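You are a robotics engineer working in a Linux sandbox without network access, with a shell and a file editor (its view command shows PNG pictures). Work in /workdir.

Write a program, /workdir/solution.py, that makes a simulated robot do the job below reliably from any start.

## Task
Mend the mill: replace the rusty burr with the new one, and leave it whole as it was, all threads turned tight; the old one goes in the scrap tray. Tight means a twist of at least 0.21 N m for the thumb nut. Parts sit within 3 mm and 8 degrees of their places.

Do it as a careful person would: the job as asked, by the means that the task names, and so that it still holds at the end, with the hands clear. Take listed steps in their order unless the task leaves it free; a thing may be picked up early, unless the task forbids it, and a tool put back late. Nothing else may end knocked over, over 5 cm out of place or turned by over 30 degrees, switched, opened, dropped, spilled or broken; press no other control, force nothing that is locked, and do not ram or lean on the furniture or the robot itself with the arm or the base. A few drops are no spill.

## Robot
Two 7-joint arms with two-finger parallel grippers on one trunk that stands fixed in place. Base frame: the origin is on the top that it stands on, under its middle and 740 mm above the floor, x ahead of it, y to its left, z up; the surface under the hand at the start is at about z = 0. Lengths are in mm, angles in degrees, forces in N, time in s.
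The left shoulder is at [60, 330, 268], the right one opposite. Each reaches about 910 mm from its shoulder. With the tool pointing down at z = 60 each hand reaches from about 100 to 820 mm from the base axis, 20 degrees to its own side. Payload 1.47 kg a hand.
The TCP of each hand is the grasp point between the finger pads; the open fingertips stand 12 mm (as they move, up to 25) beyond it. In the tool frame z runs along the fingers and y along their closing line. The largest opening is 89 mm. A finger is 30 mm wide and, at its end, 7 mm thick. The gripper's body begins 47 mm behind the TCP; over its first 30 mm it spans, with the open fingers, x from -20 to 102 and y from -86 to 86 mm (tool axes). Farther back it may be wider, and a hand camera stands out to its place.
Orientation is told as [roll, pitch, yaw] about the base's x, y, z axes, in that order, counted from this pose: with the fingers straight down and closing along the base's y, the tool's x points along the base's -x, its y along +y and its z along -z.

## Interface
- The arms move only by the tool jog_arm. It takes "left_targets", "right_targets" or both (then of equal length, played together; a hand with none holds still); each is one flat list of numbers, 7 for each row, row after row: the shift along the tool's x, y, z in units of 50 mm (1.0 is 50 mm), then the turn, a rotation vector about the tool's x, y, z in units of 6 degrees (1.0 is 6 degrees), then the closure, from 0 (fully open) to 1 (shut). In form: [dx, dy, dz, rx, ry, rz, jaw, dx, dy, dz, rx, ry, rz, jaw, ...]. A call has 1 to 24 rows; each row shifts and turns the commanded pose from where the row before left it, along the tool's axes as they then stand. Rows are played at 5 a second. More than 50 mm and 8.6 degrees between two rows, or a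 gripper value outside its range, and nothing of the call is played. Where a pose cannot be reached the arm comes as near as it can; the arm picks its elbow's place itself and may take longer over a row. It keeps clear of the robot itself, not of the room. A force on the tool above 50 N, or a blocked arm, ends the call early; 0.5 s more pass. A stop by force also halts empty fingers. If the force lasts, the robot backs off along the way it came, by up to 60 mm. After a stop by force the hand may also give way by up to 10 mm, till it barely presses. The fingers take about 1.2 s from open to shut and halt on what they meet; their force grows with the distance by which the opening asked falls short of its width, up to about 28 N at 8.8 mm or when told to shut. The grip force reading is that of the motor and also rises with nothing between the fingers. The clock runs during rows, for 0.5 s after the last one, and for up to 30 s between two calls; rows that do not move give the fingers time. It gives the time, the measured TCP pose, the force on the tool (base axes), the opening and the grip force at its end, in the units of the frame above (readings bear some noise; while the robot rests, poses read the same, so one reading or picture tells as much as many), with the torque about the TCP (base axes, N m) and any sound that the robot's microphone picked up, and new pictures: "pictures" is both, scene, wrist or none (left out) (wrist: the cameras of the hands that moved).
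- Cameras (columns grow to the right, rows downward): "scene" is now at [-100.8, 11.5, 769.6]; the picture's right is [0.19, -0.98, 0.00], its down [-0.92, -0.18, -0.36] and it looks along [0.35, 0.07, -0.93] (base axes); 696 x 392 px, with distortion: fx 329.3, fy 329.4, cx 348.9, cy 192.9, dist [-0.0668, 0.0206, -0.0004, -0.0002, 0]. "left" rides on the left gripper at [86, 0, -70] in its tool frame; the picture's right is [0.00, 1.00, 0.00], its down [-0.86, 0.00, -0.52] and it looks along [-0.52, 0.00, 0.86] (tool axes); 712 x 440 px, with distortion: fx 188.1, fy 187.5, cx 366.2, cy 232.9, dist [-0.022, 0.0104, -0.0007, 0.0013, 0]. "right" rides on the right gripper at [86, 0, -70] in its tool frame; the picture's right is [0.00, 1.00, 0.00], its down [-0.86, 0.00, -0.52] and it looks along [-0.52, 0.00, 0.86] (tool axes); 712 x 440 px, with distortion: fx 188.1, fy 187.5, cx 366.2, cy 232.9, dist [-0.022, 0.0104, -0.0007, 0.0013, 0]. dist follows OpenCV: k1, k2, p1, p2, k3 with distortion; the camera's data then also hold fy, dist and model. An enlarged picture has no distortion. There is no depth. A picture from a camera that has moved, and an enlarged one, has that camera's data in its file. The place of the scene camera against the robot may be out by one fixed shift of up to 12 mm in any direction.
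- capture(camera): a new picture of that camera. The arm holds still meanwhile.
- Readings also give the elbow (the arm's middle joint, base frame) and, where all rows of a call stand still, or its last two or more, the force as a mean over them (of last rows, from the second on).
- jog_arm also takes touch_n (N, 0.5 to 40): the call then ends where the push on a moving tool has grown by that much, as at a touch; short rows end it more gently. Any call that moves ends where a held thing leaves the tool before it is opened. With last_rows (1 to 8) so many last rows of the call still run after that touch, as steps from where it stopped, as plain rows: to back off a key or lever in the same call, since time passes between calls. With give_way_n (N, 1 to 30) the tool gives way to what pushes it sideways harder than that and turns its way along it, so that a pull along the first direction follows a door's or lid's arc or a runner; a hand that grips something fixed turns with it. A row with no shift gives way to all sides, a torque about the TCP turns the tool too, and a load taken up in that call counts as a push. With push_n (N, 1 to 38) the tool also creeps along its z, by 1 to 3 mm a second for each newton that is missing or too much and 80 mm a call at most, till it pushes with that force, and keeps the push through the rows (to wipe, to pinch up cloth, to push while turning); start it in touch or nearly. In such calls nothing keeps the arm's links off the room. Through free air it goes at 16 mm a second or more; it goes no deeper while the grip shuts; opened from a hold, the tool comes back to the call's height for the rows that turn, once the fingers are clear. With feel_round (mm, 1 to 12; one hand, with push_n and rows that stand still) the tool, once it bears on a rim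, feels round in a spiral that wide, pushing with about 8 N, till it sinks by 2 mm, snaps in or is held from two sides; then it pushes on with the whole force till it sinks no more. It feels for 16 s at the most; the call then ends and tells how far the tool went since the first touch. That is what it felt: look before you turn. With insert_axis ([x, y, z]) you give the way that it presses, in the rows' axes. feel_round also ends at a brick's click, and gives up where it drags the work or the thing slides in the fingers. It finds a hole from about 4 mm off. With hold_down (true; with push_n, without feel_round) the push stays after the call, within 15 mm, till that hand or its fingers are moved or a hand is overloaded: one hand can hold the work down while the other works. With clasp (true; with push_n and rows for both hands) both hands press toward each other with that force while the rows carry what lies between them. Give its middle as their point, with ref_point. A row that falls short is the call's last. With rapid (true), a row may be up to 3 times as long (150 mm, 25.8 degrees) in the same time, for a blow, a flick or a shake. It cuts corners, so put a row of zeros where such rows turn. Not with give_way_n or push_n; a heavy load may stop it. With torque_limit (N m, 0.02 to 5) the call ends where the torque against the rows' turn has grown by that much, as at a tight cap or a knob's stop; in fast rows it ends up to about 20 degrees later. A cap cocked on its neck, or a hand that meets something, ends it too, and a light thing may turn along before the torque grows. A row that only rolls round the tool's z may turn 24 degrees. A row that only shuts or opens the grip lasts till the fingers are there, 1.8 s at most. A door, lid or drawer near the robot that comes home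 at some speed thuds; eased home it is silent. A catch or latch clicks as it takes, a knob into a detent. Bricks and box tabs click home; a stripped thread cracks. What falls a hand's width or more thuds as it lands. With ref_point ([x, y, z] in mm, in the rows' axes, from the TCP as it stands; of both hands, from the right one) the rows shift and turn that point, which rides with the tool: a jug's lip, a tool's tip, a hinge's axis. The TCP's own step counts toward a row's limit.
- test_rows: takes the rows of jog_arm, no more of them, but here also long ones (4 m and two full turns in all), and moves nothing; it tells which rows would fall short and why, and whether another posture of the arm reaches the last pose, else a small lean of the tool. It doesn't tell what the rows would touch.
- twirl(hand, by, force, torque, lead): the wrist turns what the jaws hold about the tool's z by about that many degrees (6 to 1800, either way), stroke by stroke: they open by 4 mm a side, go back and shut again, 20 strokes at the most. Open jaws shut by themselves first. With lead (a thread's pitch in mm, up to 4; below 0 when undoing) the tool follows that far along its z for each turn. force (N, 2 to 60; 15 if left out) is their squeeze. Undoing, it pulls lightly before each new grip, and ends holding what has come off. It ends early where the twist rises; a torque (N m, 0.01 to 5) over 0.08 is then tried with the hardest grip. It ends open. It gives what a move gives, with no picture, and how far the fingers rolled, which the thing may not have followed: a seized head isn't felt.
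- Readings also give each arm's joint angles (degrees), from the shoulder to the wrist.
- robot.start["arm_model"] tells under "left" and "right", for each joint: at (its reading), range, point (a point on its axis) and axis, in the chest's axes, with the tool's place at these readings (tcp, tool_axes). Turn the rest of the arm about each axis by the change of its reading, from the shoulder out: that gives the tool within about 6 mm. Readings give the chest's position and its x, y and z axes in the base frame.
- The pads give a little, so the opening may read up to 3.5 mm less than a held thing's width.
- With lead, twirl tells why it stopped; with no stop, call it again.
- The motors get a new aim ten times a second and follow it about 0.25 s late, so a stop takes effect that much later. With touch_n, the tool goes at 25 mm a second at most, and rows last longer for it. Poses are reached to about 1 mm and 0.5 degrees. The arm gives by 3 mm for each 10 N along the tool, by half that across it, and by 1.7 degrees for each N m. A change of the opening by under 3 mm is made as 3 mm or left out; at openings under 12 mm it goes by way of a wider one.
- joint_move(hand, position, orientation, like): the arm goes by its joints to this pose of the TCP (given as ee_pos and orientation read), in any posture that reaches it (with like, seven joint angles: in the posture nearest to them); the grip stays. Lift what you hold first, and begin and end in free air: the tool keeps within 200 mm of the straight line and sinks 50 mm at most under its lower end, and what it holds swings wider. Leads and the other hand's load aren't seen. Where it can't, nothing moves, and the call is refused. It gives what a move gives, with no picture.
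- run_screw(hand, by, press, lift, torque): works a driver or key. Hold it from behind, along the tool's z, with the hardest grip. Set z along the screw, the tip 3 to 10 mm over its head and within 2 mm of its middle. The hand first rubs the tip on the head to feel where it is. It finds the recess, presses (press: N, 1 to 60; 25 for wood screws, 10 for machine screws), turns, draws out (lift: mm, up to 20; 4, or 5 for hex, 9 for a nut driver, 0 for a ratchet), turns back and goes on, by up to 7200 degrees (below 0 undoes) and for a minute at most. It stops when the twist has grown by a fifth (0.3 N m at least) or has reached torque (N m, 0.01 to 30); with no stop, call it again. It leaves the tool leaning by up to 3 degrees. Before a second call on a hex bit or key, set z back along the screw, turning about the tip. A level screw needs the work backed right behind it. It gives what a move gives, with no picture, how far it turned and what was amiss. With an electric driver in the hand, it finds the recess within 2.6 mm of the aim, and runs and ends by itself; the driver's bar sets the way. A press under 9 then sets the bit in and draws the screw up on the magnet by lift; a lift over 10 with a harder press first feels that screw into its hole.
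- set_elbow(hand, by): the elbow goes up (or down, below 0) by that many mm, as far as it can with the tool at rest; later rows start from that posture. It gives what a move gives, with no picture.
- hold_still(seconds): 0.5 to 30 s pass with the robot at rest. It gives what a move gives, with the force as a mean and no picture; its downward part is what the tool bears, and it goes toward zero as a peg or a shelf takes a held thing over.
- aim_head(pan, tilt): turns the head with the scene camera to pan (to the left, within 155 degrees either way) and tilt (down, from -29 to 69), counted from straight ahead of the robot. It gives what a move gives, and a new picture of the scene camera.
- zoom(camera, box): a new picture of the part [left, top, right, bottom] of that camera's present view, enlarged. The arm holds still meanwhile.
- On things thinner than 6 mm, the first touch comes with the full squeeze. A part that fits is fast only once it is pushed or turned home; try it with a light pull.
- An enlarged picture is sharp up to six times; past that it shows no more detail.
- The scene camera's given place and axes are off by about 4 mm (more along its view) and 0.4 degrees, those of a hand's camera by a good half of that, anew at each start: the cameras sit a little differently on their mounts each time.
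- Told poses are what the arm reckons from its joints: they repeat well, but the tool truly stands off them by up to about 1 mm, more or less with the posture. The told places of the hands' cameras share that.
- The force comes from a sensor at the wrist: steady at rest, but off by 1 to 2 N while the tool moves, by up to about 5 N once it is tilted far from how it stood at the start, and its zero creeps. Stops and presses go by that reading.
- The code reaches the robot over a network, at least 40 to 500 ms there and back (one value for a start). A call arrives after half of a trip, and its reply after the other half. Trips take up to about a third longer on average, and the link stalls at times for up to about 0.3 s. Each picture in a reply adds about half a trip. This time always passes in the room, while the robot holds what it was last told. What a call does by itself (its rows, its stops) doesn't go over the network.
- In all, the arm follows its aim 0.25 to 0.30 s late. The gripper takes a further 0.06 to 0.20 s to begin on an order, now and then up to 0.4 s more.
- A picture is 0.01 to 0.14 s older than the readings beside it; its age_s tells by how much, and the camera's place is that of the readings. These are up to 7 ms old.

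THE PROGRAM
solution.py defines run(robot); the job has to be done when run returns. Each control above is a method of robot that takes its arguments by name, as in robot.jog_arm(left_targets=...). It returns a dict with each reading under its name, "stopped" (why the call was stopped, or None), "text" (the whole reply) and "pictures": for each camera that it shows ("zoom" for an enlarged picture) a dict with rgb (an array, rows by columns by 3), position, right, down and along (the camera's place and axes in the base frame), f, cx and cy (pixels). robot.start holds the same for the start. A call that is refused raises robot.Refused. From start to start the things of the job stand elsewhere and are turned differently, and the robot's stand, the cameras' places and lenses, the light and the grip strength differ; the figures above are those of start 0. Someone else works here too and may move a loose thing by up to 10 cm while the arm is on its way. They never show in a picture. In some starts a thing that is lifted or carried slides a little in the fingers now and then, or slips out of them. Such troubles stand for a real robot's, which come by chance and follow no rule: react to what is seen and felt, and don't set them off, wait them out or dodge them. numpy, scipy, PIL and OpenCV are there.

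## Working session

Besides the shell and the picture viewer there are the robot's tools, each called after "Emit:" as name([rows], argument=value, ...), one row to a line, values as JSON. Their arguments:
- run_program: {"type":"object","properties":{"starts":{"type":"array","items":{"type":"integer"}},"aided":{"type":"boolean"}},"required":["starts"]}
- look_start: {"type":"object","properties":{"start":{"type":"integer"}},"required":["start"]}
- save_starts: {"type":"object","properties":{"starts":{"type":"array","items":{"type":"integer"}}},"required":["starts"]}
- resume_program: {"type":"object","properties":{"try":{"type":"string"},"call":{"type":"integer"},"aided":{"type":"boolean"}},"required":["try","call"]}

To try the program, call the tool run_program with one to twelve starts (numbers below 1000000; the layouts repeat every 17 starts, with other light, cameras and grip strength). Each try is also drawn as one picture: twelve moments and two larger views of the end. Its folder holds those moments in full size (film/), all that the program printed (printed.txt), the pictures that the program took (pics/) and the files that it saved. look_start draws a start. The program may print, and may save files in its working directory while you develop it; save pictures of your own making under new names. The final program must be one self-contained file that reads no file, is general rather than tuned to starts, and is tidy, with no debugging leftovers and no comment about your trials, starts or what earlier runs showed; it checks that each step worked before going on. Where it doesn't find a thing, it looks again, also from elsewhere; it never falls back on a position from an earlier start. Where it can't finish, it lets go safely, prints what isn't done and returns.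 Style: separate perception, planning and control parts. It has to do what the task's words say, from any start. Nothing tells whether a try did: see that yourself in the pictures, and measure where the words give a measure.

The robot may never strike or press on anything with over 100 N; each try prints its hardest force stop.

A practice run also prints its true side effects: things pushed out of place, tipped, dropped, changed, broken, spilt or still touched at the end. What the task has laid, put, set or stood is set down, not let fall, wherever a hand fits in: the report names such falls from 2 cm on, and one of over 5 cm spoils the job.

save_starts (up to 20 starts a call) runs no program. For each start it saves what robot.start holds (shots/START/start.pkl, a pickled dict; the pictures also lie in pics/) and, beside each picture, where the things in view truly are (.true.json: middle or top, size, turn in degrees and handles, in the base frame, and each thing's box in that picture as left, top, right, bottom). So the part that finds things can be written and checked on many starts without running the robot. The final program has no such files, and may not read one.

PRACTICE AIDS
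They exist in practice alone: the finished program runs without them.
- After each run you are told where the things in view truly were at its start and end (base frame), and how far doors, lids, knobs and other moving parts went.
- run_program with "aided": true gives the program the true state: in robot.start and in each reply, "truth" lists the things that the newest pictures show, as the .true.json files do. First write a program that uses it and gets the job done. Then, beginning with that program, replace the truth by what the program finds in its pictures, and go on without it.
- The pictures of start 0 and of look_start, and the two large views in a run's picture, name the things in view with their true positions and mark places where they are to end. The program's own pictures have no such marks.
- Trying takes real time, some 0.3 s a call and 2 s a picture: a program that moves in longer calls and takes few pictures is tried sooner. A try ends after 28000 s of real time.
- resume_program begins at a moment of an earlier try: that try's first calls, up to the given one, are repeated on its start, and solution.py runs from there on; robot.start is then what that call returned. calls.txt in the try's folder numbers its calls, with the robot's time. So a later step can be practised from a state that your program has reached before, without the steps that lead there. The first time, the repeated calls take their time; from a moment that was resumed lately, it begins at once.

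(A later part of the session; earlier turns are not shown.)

View /tmp/a.png

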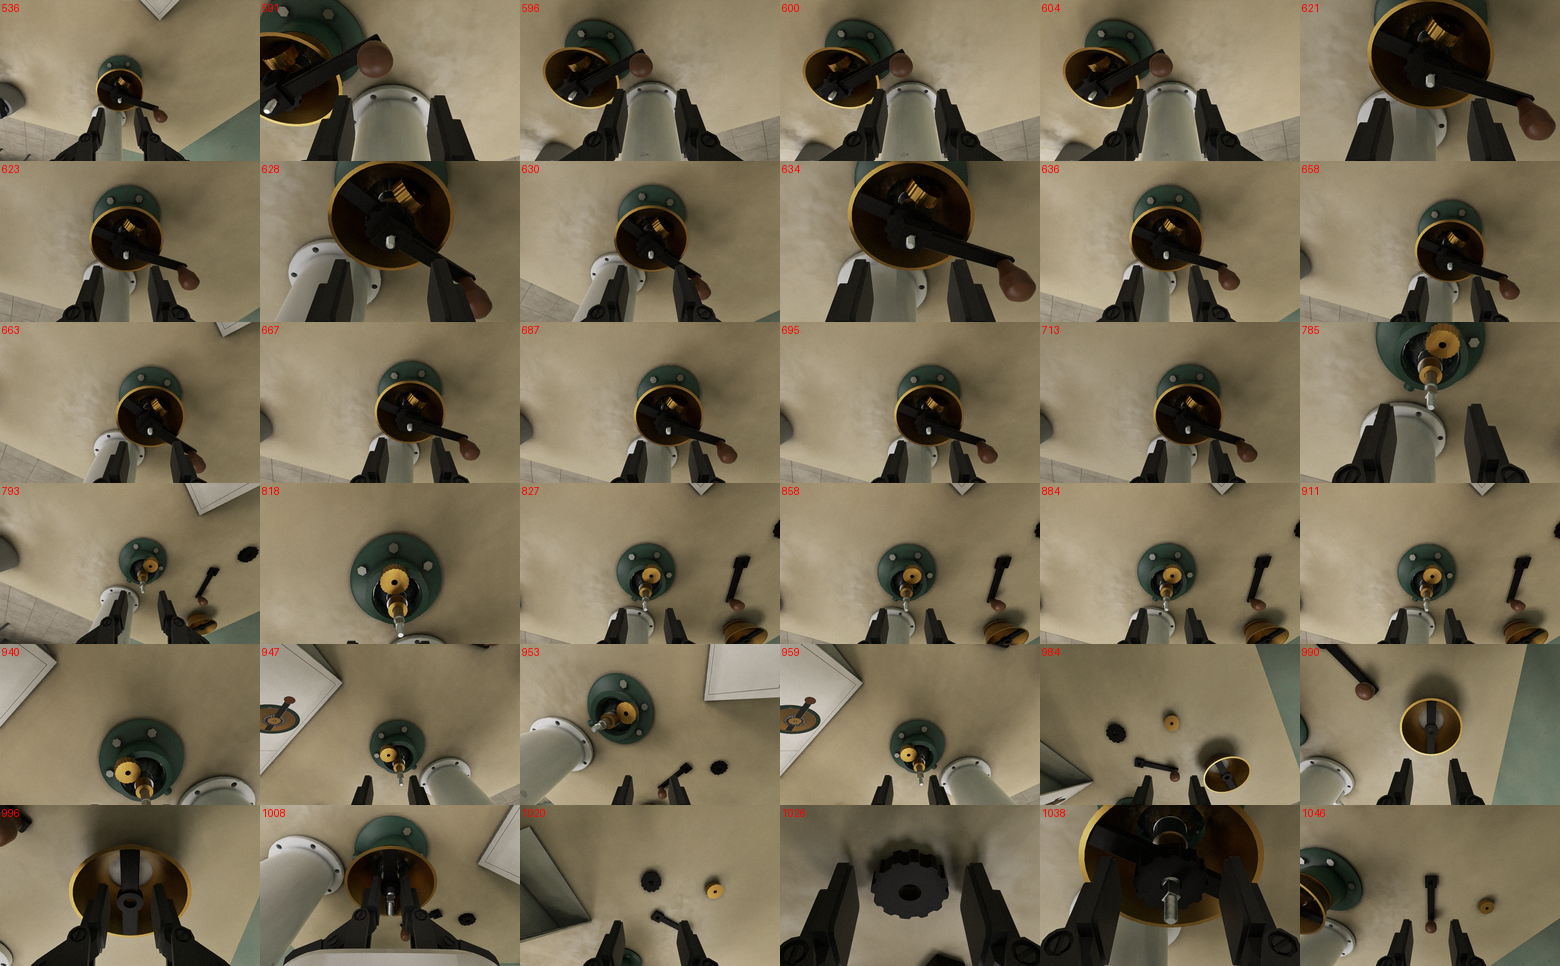

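```bash
cd /workdir && sed -n 1440,1850p solution.py
```

```text
    def find_loose(self, view, part, centre, span, fallen):
        """Finds a part on the table or on the tray's floor. It has to stand upright, unless it may have fallen."""
        bench = self.bench
        found = find_part(view, part.kind, at_height(centre, 0), span)
        if found and bench.in_tray(found.foot):
            found = find_part(view, part.kind, at_height(found.foot, TRAY_FLOOR), 12) or found
        if found and (distance(found.foot, bench.mill.foot) < 45 or not before_robot(found.foot)):
            found = None
        if fallen and not found:
            sightings = find_fallen(view.without(bench.look_alikes(part)), part.kind, at_height(centre, 0), span)
            found = bench.best_sighting(sightings, part)
        return found

    def spot(self, view, part, span, fallen=False):
        """Looks in a picture for a loose part within a span of its last place, and notes where it is."""
        return self.bench.locate(part, self.find_loose(view, part, part.foot, span, fallen))

    def spot_near(self, arm, part):
        """Looks for an upright part from above, widely and then more closely. One that does not show is lost."""
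        found = any(self.spot(arm.look(part.foot + (0, 0, 20), radius), part, radius - 15) for radius in (140, 70))
        if not found:
            part.place = "lost"
        return found

    def look_at_spindle(self, kind, yaw):
        axis = self.bench.mill.foot
        view = self.arm.look(at_height(axis, (kind.seat + STUD_TOP) / 2), 90 if kind in (HOPPER, CRANK) else 55)
        found = find_on_spindle(view, kind, axis, yaw, np.arange(kind.seat, STUD_TOP, 3))
        return found

    def search(self, part):
        """Looks for a part that is not where it was: round that place from several sides, then all over the table.

        One that lies in no known way, or cannot be taken as it seems to lie, is gripped anyhow, to be laid elsewhere.
        """
        bench, kind, views = self.bench, part.kind, []
        over_mill, span = distance(part.foot, bench.mill.foot) < 52, 140 + 0.5 * part.foot[2] * (not part.misses)
        arm = self.worker if over_mill else self.arm_for(part.foot, kind)
        for twist in (0, 90, -90):
            self.go_over(arm, bench.mill.foot if over_mill else part.foot, kind, twist, aside=0 if over_mill else 45)
            if over_mill and len(part.misses) < 3 and bench.locate(part, self.look_at_spindle(kind, part.yaw)):
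                part.place = "spindle"
                return
            view = arm.look(at_height(part.foot, 20), span + 10)
            if len(part.misses) < 2 and self.spot(view, part, span, fallen=True):
                return
            views.append(view.without(bench.look_alikes(part)))
        sightings = find_adrift(views, kind, part.foot, span - 30, bench.mill.foot) if len(part.misses) < 5 else []
        if bench.locate(part, bench.best_sighting(sightings, part)):
            return self.take_fallen(part)
        by_hopper = (distance(part.foot, bench.mill.foot) < 130
                     and bench.parts[HOPPER].place == "mill" and bench.parts[NUT].place != "mill")
        stuck, part.misses = by_hopper and len(part.misses) > 3, []
        if stuck or not self.search_table(part):
            if by_hopper:
                self.plan_emptying(part)
            raise Setback(f"the {kind.name} is nowhere to be had")

    def search_table(self, part):
        """Looks for a part all over the table, and tells whether it has been found."""
        found = None
        for count, view in enumerate(self.overviews()):
            if view.dist is None:
                found = better(found, self.find_loose(view, part, *view.extent(), fallen=True))
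            if count >= len(TILES) and self.bench.locate(part, found):
                return True
        return False

    def plan_emptying(self, part):
        """Has the hopper taken off, as a part may lie in or close under it. It goes back on if the new burr is in."""
        in_the_way = [kind for kind in (CRANK, COLLAR, HOPPER) if self.bench.parts[kind].place == "mill"]
        back_on = in_the_way[::-1] if self.bench.parts[NEW_BURR].place == "mill" else []
        self.steps[:0] = self.moves([*in_the_way, part.kind], "table") + self.moves(back_on, "mill")

    def look_between_fingers(self, part):
        """Measures where a loose part stands between the fingers, and tells whether it does."""
        arm, kind = self.arm, part.kind
        view = arm.look(part.foot + (0, 0, kind.top / 2), 75 if kind in (HOPPER, CRANK) else 40)
        found = find_part(view, kind, at_height(arm.position + 18 * arm.axes[:, 2], part.foot[2]), 3, part.yaw)
        if found:
            if part.fell and kind in (COLLAR, BUSH) and shows_mouth(view, kind, found):
                found.lie = OVERTURNED[kind]
            part.update(found)
        return bool(found)

    def look_at_tray(self):
        """Finds the tray anew, if need be from higher up or from afar, and tells whether it is still where it was."""
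        arm, bench = self.arm, self.bench
        before = bench.tray.foot
        for _ in range(2):
            tray = find_tray(arm.look(before, 170), before, 130)
            if tray:
                bench.tray = tray
                return distance(tray.foot, before) < 10
            arm.to_height(min(arm.aim[2] + 70, 240))
        self.put_aside()
        bench.tray = next(filter(None, (find_tray(view, *view.extent()) for view in self.overviews())), bench.tray)
        raise Setback("the tray is not where it was")

    # Moving about ---------------------------------------------------------------------------------

    def other(self, arm):
        return self.arms[1 - self.arms.index(arm)]

    def use(self, arm, place):
        self.other(arm).stand_upright(facing=place)
        self.arm = arm

    def arm_for(self, place, kind):
        """The worker, unless the other arm gets to a place better."""
        return max(self.arms, key=lambda arm: min(arm.reach.margin(place), 0) + 5 * (arm is self.worker)
                   - 50 * self.balks[arm.side, kind])

    def go_high(self, arm, place):
        self.use(arm, place)
        arm.go_high(perch(self.bench, arm.reach, place))

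    def get_ready(self, arm, place, kind):
        """Takes an empty hand up into free air, and opens it for a part."""
        if arm.upright:
            self.go_high(arm, place)
        if arm.aim[2] < self.bench.safe_height() - 3:
            arm.to_height(self.bench.safe_height())
        arm.straighten()
        arm.set_opening(kind.width + FINGER_PLAY)

    def travel(self, arm, goals, kind):
        """Takes the hand over the first of these stances to which it finds a way, and returns that."""
        held, roadmap = self.bench.held(), None
        if held and abs(arm.joints[2]) > 50:
            self.draw_off(held)
            arm.to_height(max(arm.aim[2] + 8, self.bench.safe_height()))
            arm.straighten()
        for goal in goals:
            self.use(arm, goal)
            if not held:
                self.get_ready(arm, goal, kind)
            roadmap = roadmap or Roadmap(self.bench, arm.reach, arm.stance, hand_discs(kind.width, held))
            path = roadmap.route(goal)
            if path and arm.can_move([*path, goal]):
                if held:
                    self.draw_off(held)
                arm.move(path, step=32 if held else 40)
                swivel = arm.reach.swivel(goal)
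                arm.straighten(swivel, leeway=35 if held and not swivel else 8)
                return goal
        self.balks[arm.side, kind] += 1
        raise Setback(f"the {arm.side} hand finds no way to its place for the {kind.name}")

    def go_over(self, arm, place, kind, twist=0, aside=45):
        self.travel(arm, viewing_stances(self.bench, arm.reach, place, twist, aside), kind)

    def go_over_mill(self):
        self.go_over(self.worker, self.bench.mill.foot, NUT, aside=0)

    def turn_to(self, yaw):
        """Rolls the working hand to a yaw within its stroke."""
        middle = np.mean(self.stroke)
        self.worker.roll(wrap(self.worker.yaw - middle) - wrap(yaw - middle))

    def free_stroke(self):
        """The least and greatest yaw to which the hand can roll from here, both at this height and down at the nut."""
        arm = self.worker
        twist, ends = arm.reach.polar(arm.stance)[2], []
        for sense in (-1, 1):
            for turn in np.arange(125 - sense * twist, -1, -20):
                sweep = np.array([arm.stance + (0, 0, 0, sense * t) for t in np.linspace(0, turn, 9)])
                low = sweep[::-1] + (0, 0, NUT.seat + NUT.tips + FINGER_REACH - arm.aim[2], 0)
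                if self.bench.clearance(sweep, hand_discs(NUT.width)[:3]).min() > -10 and arm.can_move([*sweep, *low]):
                    break
            ends.append(arm.yaw + sense * max(turn, 0))
        if ends[1] - ends[0] < 60:
            self.balks[arm.side, NUT] += 1
            raise Setback(f"the {arm.side} hand has no room to turn over the mill")
        return ends[0], ends[0] + (ends[1] - ends[0]) // 30 * 30

    # Handling -------------------------------------------------------------------------------------

    def bring(self, kind, place):
        """Takes a part from wherever it is to the table, the tray or its seat in the mill."""
        part = self.bench.parts[kind]
        for _ in range(20):
            if part.place == "lost":
                self.search(part)
            elif part.lie:
                self.stand_up(part)
            elif part.place == place:
                return
            elif part.place == "mill" and kind is NUT:
                self.unscrew(part)
            elif part.place != "hand":
                self.pick_up(part)
            elif place == "mill" and self.arm is self.worker and not part.askew:
                self.seat(part)
            elif place == "tray" and self.arm is self.arm_for(self.bench.tray.foot, kind):
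                self.scrap(part)
            else:
                self.park(part, self.arm_for(self.bench.tray.foot, kind) if place == "tray" else self.worker)
        raise Setback(f"the {kind.name} does not get to its place")

    def miss(self, part, what):
        """Gives up a try at taking a part. If it may not be where it was thought, it is to be looked for again."""
        part.misses.append(self.arm.yaw)
        if part.place == "spindle" or (part.loose and len(part.misses) > 1):
            part.place = "lost"
        raise Setback(f"{what} the {part.kind.name}")

    def grip(self, part, width=None):
        self.arm.set_opening(0)
        part.grip_width = width or part.kind.width
        if part.lie and part.lie.adrift:
            part.grip_width = max(self.arm.opening, 4.5 if part.kind is HOPPER else BUSH.top)
        if abs(self.arm.opening - part.grip_width) > 2 + bool(part.lie):
            self.miss(part, "the fingers did not meet")

    def reach_for(self, arm, part):
        """Brings the open fingers round a part. A loose one is looked for again from above."""
        kind, bench = part.kind, self.bench
        stance = self.travel(arm, grip_stances(bench, arm.reach, part), kind)
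        for _ in range(3 * part.loose):
            expected = part.foot
            if not self.spot_near(arm, part):
                self.miss(part, "the camera does not show")
            stance = self.travel(arm, grip_stances(bench, arm.reach, part), kind)
            if distance(expected, part.foot) < 30:
                break
        clear = max(LOOSE_HEIGHT + FINGER_REACH, stance[2] + 20) if part.loose else STUD_TOP + 8 + FINGER_REACH
        if arm.move([*stance[:2], clear, *stance[3:]], touch_n=12 * part.loose) or arm.move(stance, step=5, touch_n=4):
            if kind is not HOPPER or arm.position[2] > stance[2] + 5:     # something in the bowl may stop them a little high
                self.miss(part, "the fingers touched something over")

    def pick_up(self, part):
        kind, bench = part.kind, self.bench
        arm = self.worker
        if part.loose and sum(self.balks[side, kind] for side in HANDS) > 2:
            self.balks.clear()
            part.place, part.misses = "lost", [arm.yaw] * 2
            raise Setback(f"neither hand gets to the {kind.name} as it stands")
        if part.loose:
            to_tray = kind is OLD_BURR and self.arm_for(bench.tray.foot, kind).reach.margin(part.foot) > 0
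            arm = self.arm_for(bench.tray.foot if to_tray else part.foot, kind)
        self.reach_for(arm, part)
        if part.loose and not self.look_between_fingers(part):
            self.miss(part, "the fingers are not round")
        if part.lie:
            return self.take_fallen(part)
        self.grip(part)
        if part.loose:
            part.fell = False
            self.look_between_fingers(part)
        self.take(part)

    def take(self, part):
        """Notes how a gripped part sits in the hand."""
        arm = self.arm
        part.grip_offset = arm.axes.T @ (part.foot - arm.position)
        part.grip_turn = wrap(arm.yaw - part.yaw)
        if part.place == "mill":
            part.mill_turn = part.grip_turn
        part.place, part.askew, part.misses = "hand", part.place == "spindle" or arm.axes[2, 2] > -0.99, []

    def held_foot(self, part):
        return self.arm.position + self.arm.axes @ part.grip_offset

    def has_slipped(self, part):
        return self.arm.opening < part.grip_width - 3.5

    def draw_off(self, part):
        """Lifts a held part clear of the spindle. Where it sticks, it is wriggled; failing that, left for a new look."""
        foot = self.held_foot(part)
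        if distance(foot, self.bench.mill.foot) > 15 or foot[2] > STUD_TOP + 3:
            return
        arm = self.arm
        for turn in (4, -8, 4, 0):
            if not arm.to_height(STUD_TOP + 4 + part.grip_offset[2], step=5, touch_n=10):
                return
            arm.to_height(arm.aim[2] - 3)
            arm.roll(turn, turn=2)
        arm.to_height(part.kind.seat + part.grip_offset[2] - 2, step=4, touch_n=6)
        self.release(part, "lost", self.held_foot(part)[2])
        raise Setback(f"the {part.kind.name} sticks on the spindle")

    def release(self, part, place, z):
        arm = self.arm
        part.foot = at_height(self.bench.mill.foot if place == "mill" else self.held_foot(part), z)
        part.yaw, part.place = arm.yaw - part.grip_turn, place
        arm.set_opening(part.grip_width + FINGER_PLAY)

    def set_down(self, part, stance, place):
        """Lowers a held part till it stands, and lets go."""
        arm, level = self.arm, TRAY_FLOOR * (place == "tray")
        force = 8 if part.kind is CRANK else 3
        touched = (arm.move(stance + (0, 0, 6, 0), step=5, touch_n=force + 1)
                   or arm.to_height(level + FINGER_REACH - 5, step=2, touch_n=force))
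        if self.has_slipped(part):
            raise Setback(f"the {part.kind.name} has slipped")
        if not touched or arm.position[2] > stance[2] + 10:
            self.bench.avoided.append((*stance[:2], 40, LOOSE_HEIGHT))
            raise Setback(f"the {part.kind.name} did not come to stand")
        self.release(part, "lost" if part.lie and part.lie.adrift else place, level)

    def park(self, part, taker):
        arm = self.arm
        self.balks[taker.side, part.kind] = 0
        spots = parking_stances(self.bench, arm.reach, part, arm.stance, taker.reach)
        self.set_down(part, self.travel(arm, spots, part.kind), "table")

    def scrap(self, part):
        arm, bench = self.arm, self.bench
        for _ in range(4):
            stance = self.travel(arm, tray_stances(bench, arm.reach, part), part.kind)
            if self.look_at_tray():
                return self.set_down(part, stance, "tray")
        raise Setback("the tray is seen at ever other places")

    def seat(self, part):
        """Puts a held part over the spindle and down on its seat; the nut, on the start of its thread."""
        arm, bench, kind = self.arm, self.bench, part.kind
        rest = NUT_FREE if kind is NUT else kind.seat
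        part.askew = True       # so that a second try begins with a new grip
        stance = self.travel(arm, seating_stances(bench, arm.reach, part), kind) + (0, 0, rest - kind.seat, 0)
        arm.move(stance + (0, 0, STUD_TOP + 3 - rest, 0), step=3)
        if not arm.move(stance + (0, 0, 7, 0), step=4, touch_n=8):
            arm.move(stance - (0, 0, 4, 0), step=2, touch_n=6)
        for tries_left in (2, 1, 0):
            if self.has_slipped(part):
                raise Setback(f"the {kind.name} has slipped")
            if self.is_down(part, rest):
                break
            if not tries_left:
                raise Setback(f"the {kind.name} did not go down on its seat")
            arm.feel_in(force=8)
        self.release(part, "mill", rest)
        if kind in (HOPPER, COLLAR):
            self.align(part)

    def is_down(self, part, z):
        """Tells whether a held part is down at a height on the spindle. If it has slid in the fingers, a look shows it."""
        if self.held_foot(part)[2] < z + 1.5:
            return True
        found = self.look_at_spindle(part.kind, self.arm.yaw - part.grip_turn)
        return bool(found) and abs(found.foot[2] - z) < 1.2

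    def align(self, part):
        """Checks which way a part on its seat is turned, and turns it right if need be."""
        arm, kind = self.arm, part.kind
        for _ in range(3):
            view = arm.look(part.foot + (0, 0, kind.top), 75 if kind is HOPPER else 40)
            heading = seated_heading(view, kind, part.foot, part.yaw)
            error = 0 if heading is None else wrap(heading - self.bench.mill.yaw, kind.period)
            if abs(error) < 3:
                return
            self.grip(part)
            arm.roll(error, turn=3)
            arm.set_opening(kind.width + FINGER_PLAY)

    def check_tray(self):
        """Makes sure that the rusty burr is still in the tray."""
        part = self.bench.parts[OLD_BURR]
        if part.place == "tray":
            arm = self.arm_for(part.foot, OLD_BURR)
            self.go_over(arm, part.foot, OLD_BURR)
            self.look_at_tray()
            self.spot_near(arm, part)
        self.bring(OLD_BURR, "tray")

    # Fallen parts ---------------------------------------------------------------------------------

    def stand_up(self, part):
        """Does the next step in righting a fallen part. One that cannot be gripped for that is first laid elsewhere."""
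        if part.place != "hand":
            arm = self.arm_for(part.foot, part.kind)
            self.go_over(arm, part.foot, part.kind)
            if not self.spot(arm.look(at_height(part.foot, 15), 85 + part.lie.radius), part, 60, fallen=True):
                part.place = "lost"
                self.miss(part, "the camera does not show")
            if part.lie:
                self.take_fallen(part)
        elif part.lie.tipped and abs(part.grip_turn) < 45:
            self.tip(part)
        else:
            self.park(part, self.arm)

    def take_fallen(self, part):
        """Grips a part as it lies. The fingers may stop a little high, on what it lies against."""
        arm, bench, lie = self.arm, self.bench, part.lie
        if not lie.period:
            part.yaw = grip_stances(bench, arm.reach, part)[0][3]
        stance = self.travel(arm, holding_stances(bench, arm.reach, part), part.kind)
        up, width = np.eye(5)[2], part.hold(wrap(stance[3] - part.yaw))[1]
        arm.set_opening(width + FINGER_PLAY)
        if arm.move(stance + LOOSE_HEIGHT * up, touch_n=12) or arm.move(stance, step=5, touch_n=4):
            if arm.position[2] > stance[2] + (1.2 * lie.radius if lie.adrift else 10):
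                self.miss(part, "the fingers touched something over")
            arm.move(stance + (arm.position[2] + 2 - stance[2]) * up)
        self.grip(part, width)
        before = arm.position
        if arm.move(stance + (before[2] + 20 - stance[2]) * up, step=5, touch_n=12):
            self.miss(part, "the fingers cannot lift")
        part.foot, part.fell = part.foot + arm.position - before - (0, 0, lie.adrift), True
        self.take(part)

    def tip(self, part):
        """Leans the hand over, which turns its part a quarter turn towards upright, and lets that settle on the table."""
        arm, bench = self.arm, self.bench
        x, y, _, yaw = self.travel(arm, leaning_stances(bench, arm.reach, part, arm.stance), part.kind)
        arm.straighten()
        z = leaning_height(part.lie)
        high, low, down = ([x, y, z + height, yaw, TILTS[1]] for height in (100, 45, -8))
        if arm.can_move([low, down, high, high[:4]]):
```

```bash
cd /workdir && md5sum solution.py runs/077_start228/solution.py runs/073_start205/solution.py && grep -c "left the tool" runs/073_*/printed.txt runs/077_*/printed.txt | grep -v ':0'; grep -l "come up tight\|came up tight\|Not done" runs/073_*/printed.txt runs/077_*/printed.txt; python3 - <<'E'
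from PIL import Image, ImageDraw
import glob
ims=[]
for s in range(217,229):
    f=sorted(glob.glob(f'runs/077_start{s}/film/11_*.png'))[0]
    im=Image.open(f).convert('RGB')
    w,h=im.size
    im=im.crop((int(w*.17),int(h*.1),int(w*.88),int(h*.85)))
    im=im.resize((440,int(440*im.size[1]/im.size[0])),Image.LANCZOS)
    ImageDraw.Draw(im).text((4,4),str(s),fill=(255,0,0))
    ims.append(im)
W,H=ims[0].size
o=Image.new('RGB',(3*W,4*H))
for i,im in enumerate(ims): o.paste(im,((i%3)*W,(i//3)*H))
o.save('/tmp/ends.png')
E
```

```text
f802b11f214227fdfeb12faacbbb87b1  solution.py
f802b11f214227fdfeb12faacbbb87b1  runs/077_start228/solution.py
f802b11f214227fdfeb12faacbbb87b1  runs/073_start205/solution.py
runs/073_start208/printed.txt:3
runs/073_start210/printed.txt:3
runs/077_start219/printed.txt:2
runs/077_start220/printed.txt:4
runs/077_start221/printed.txt:2
runs/077_start226/printed.txt:2
```

View /tmp/ends.png

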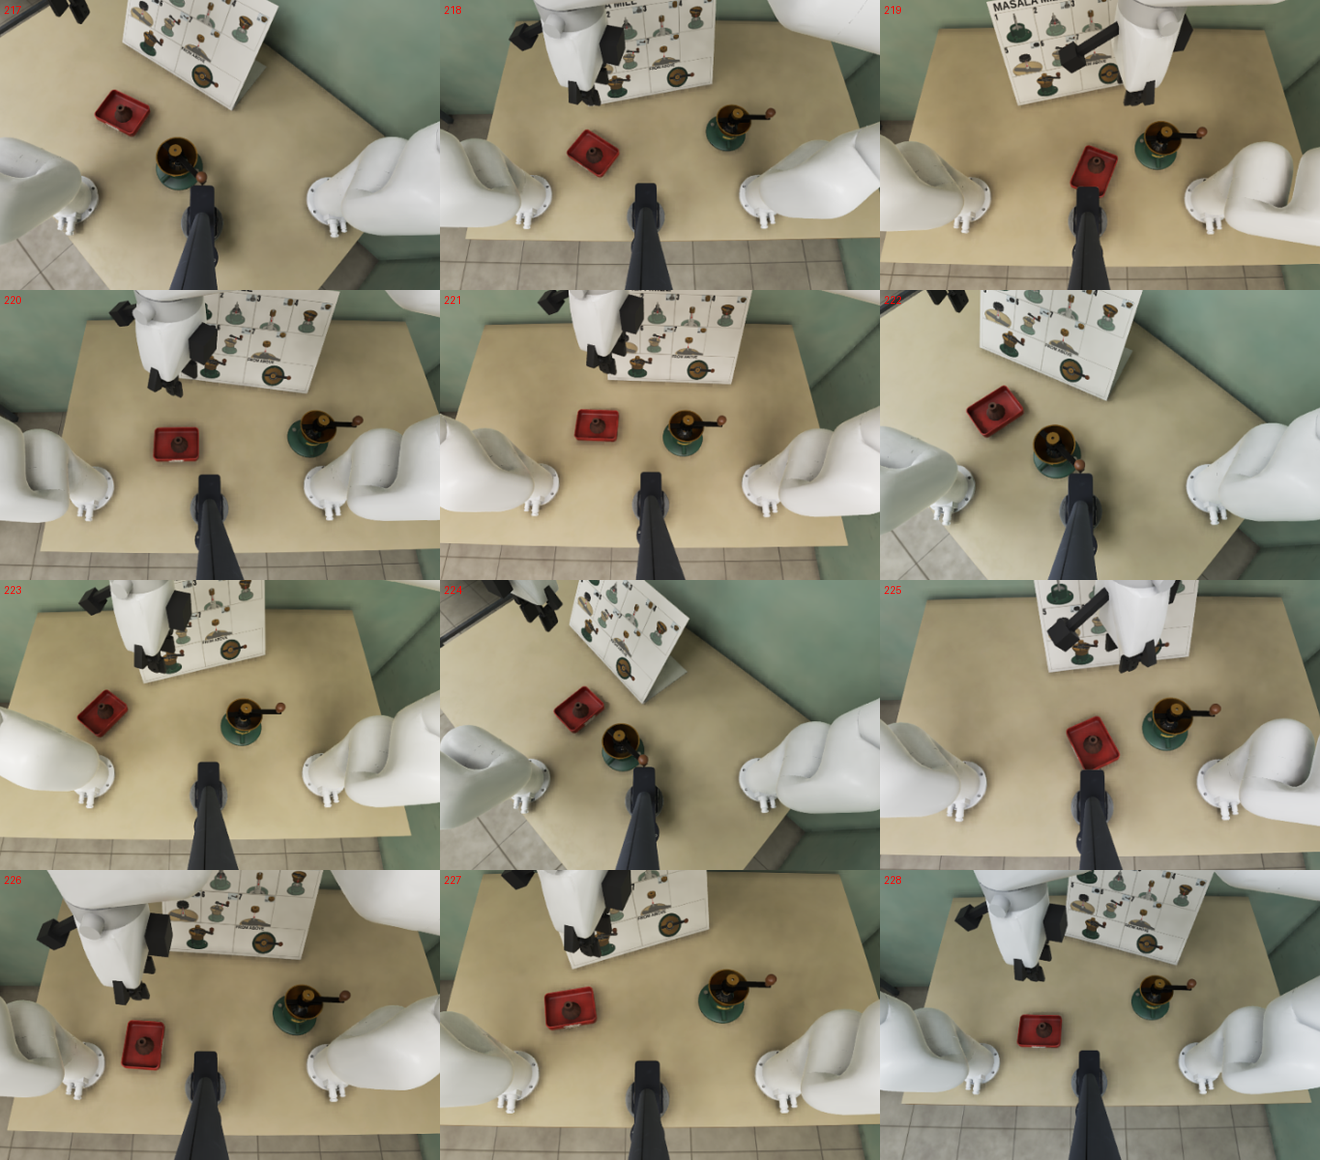

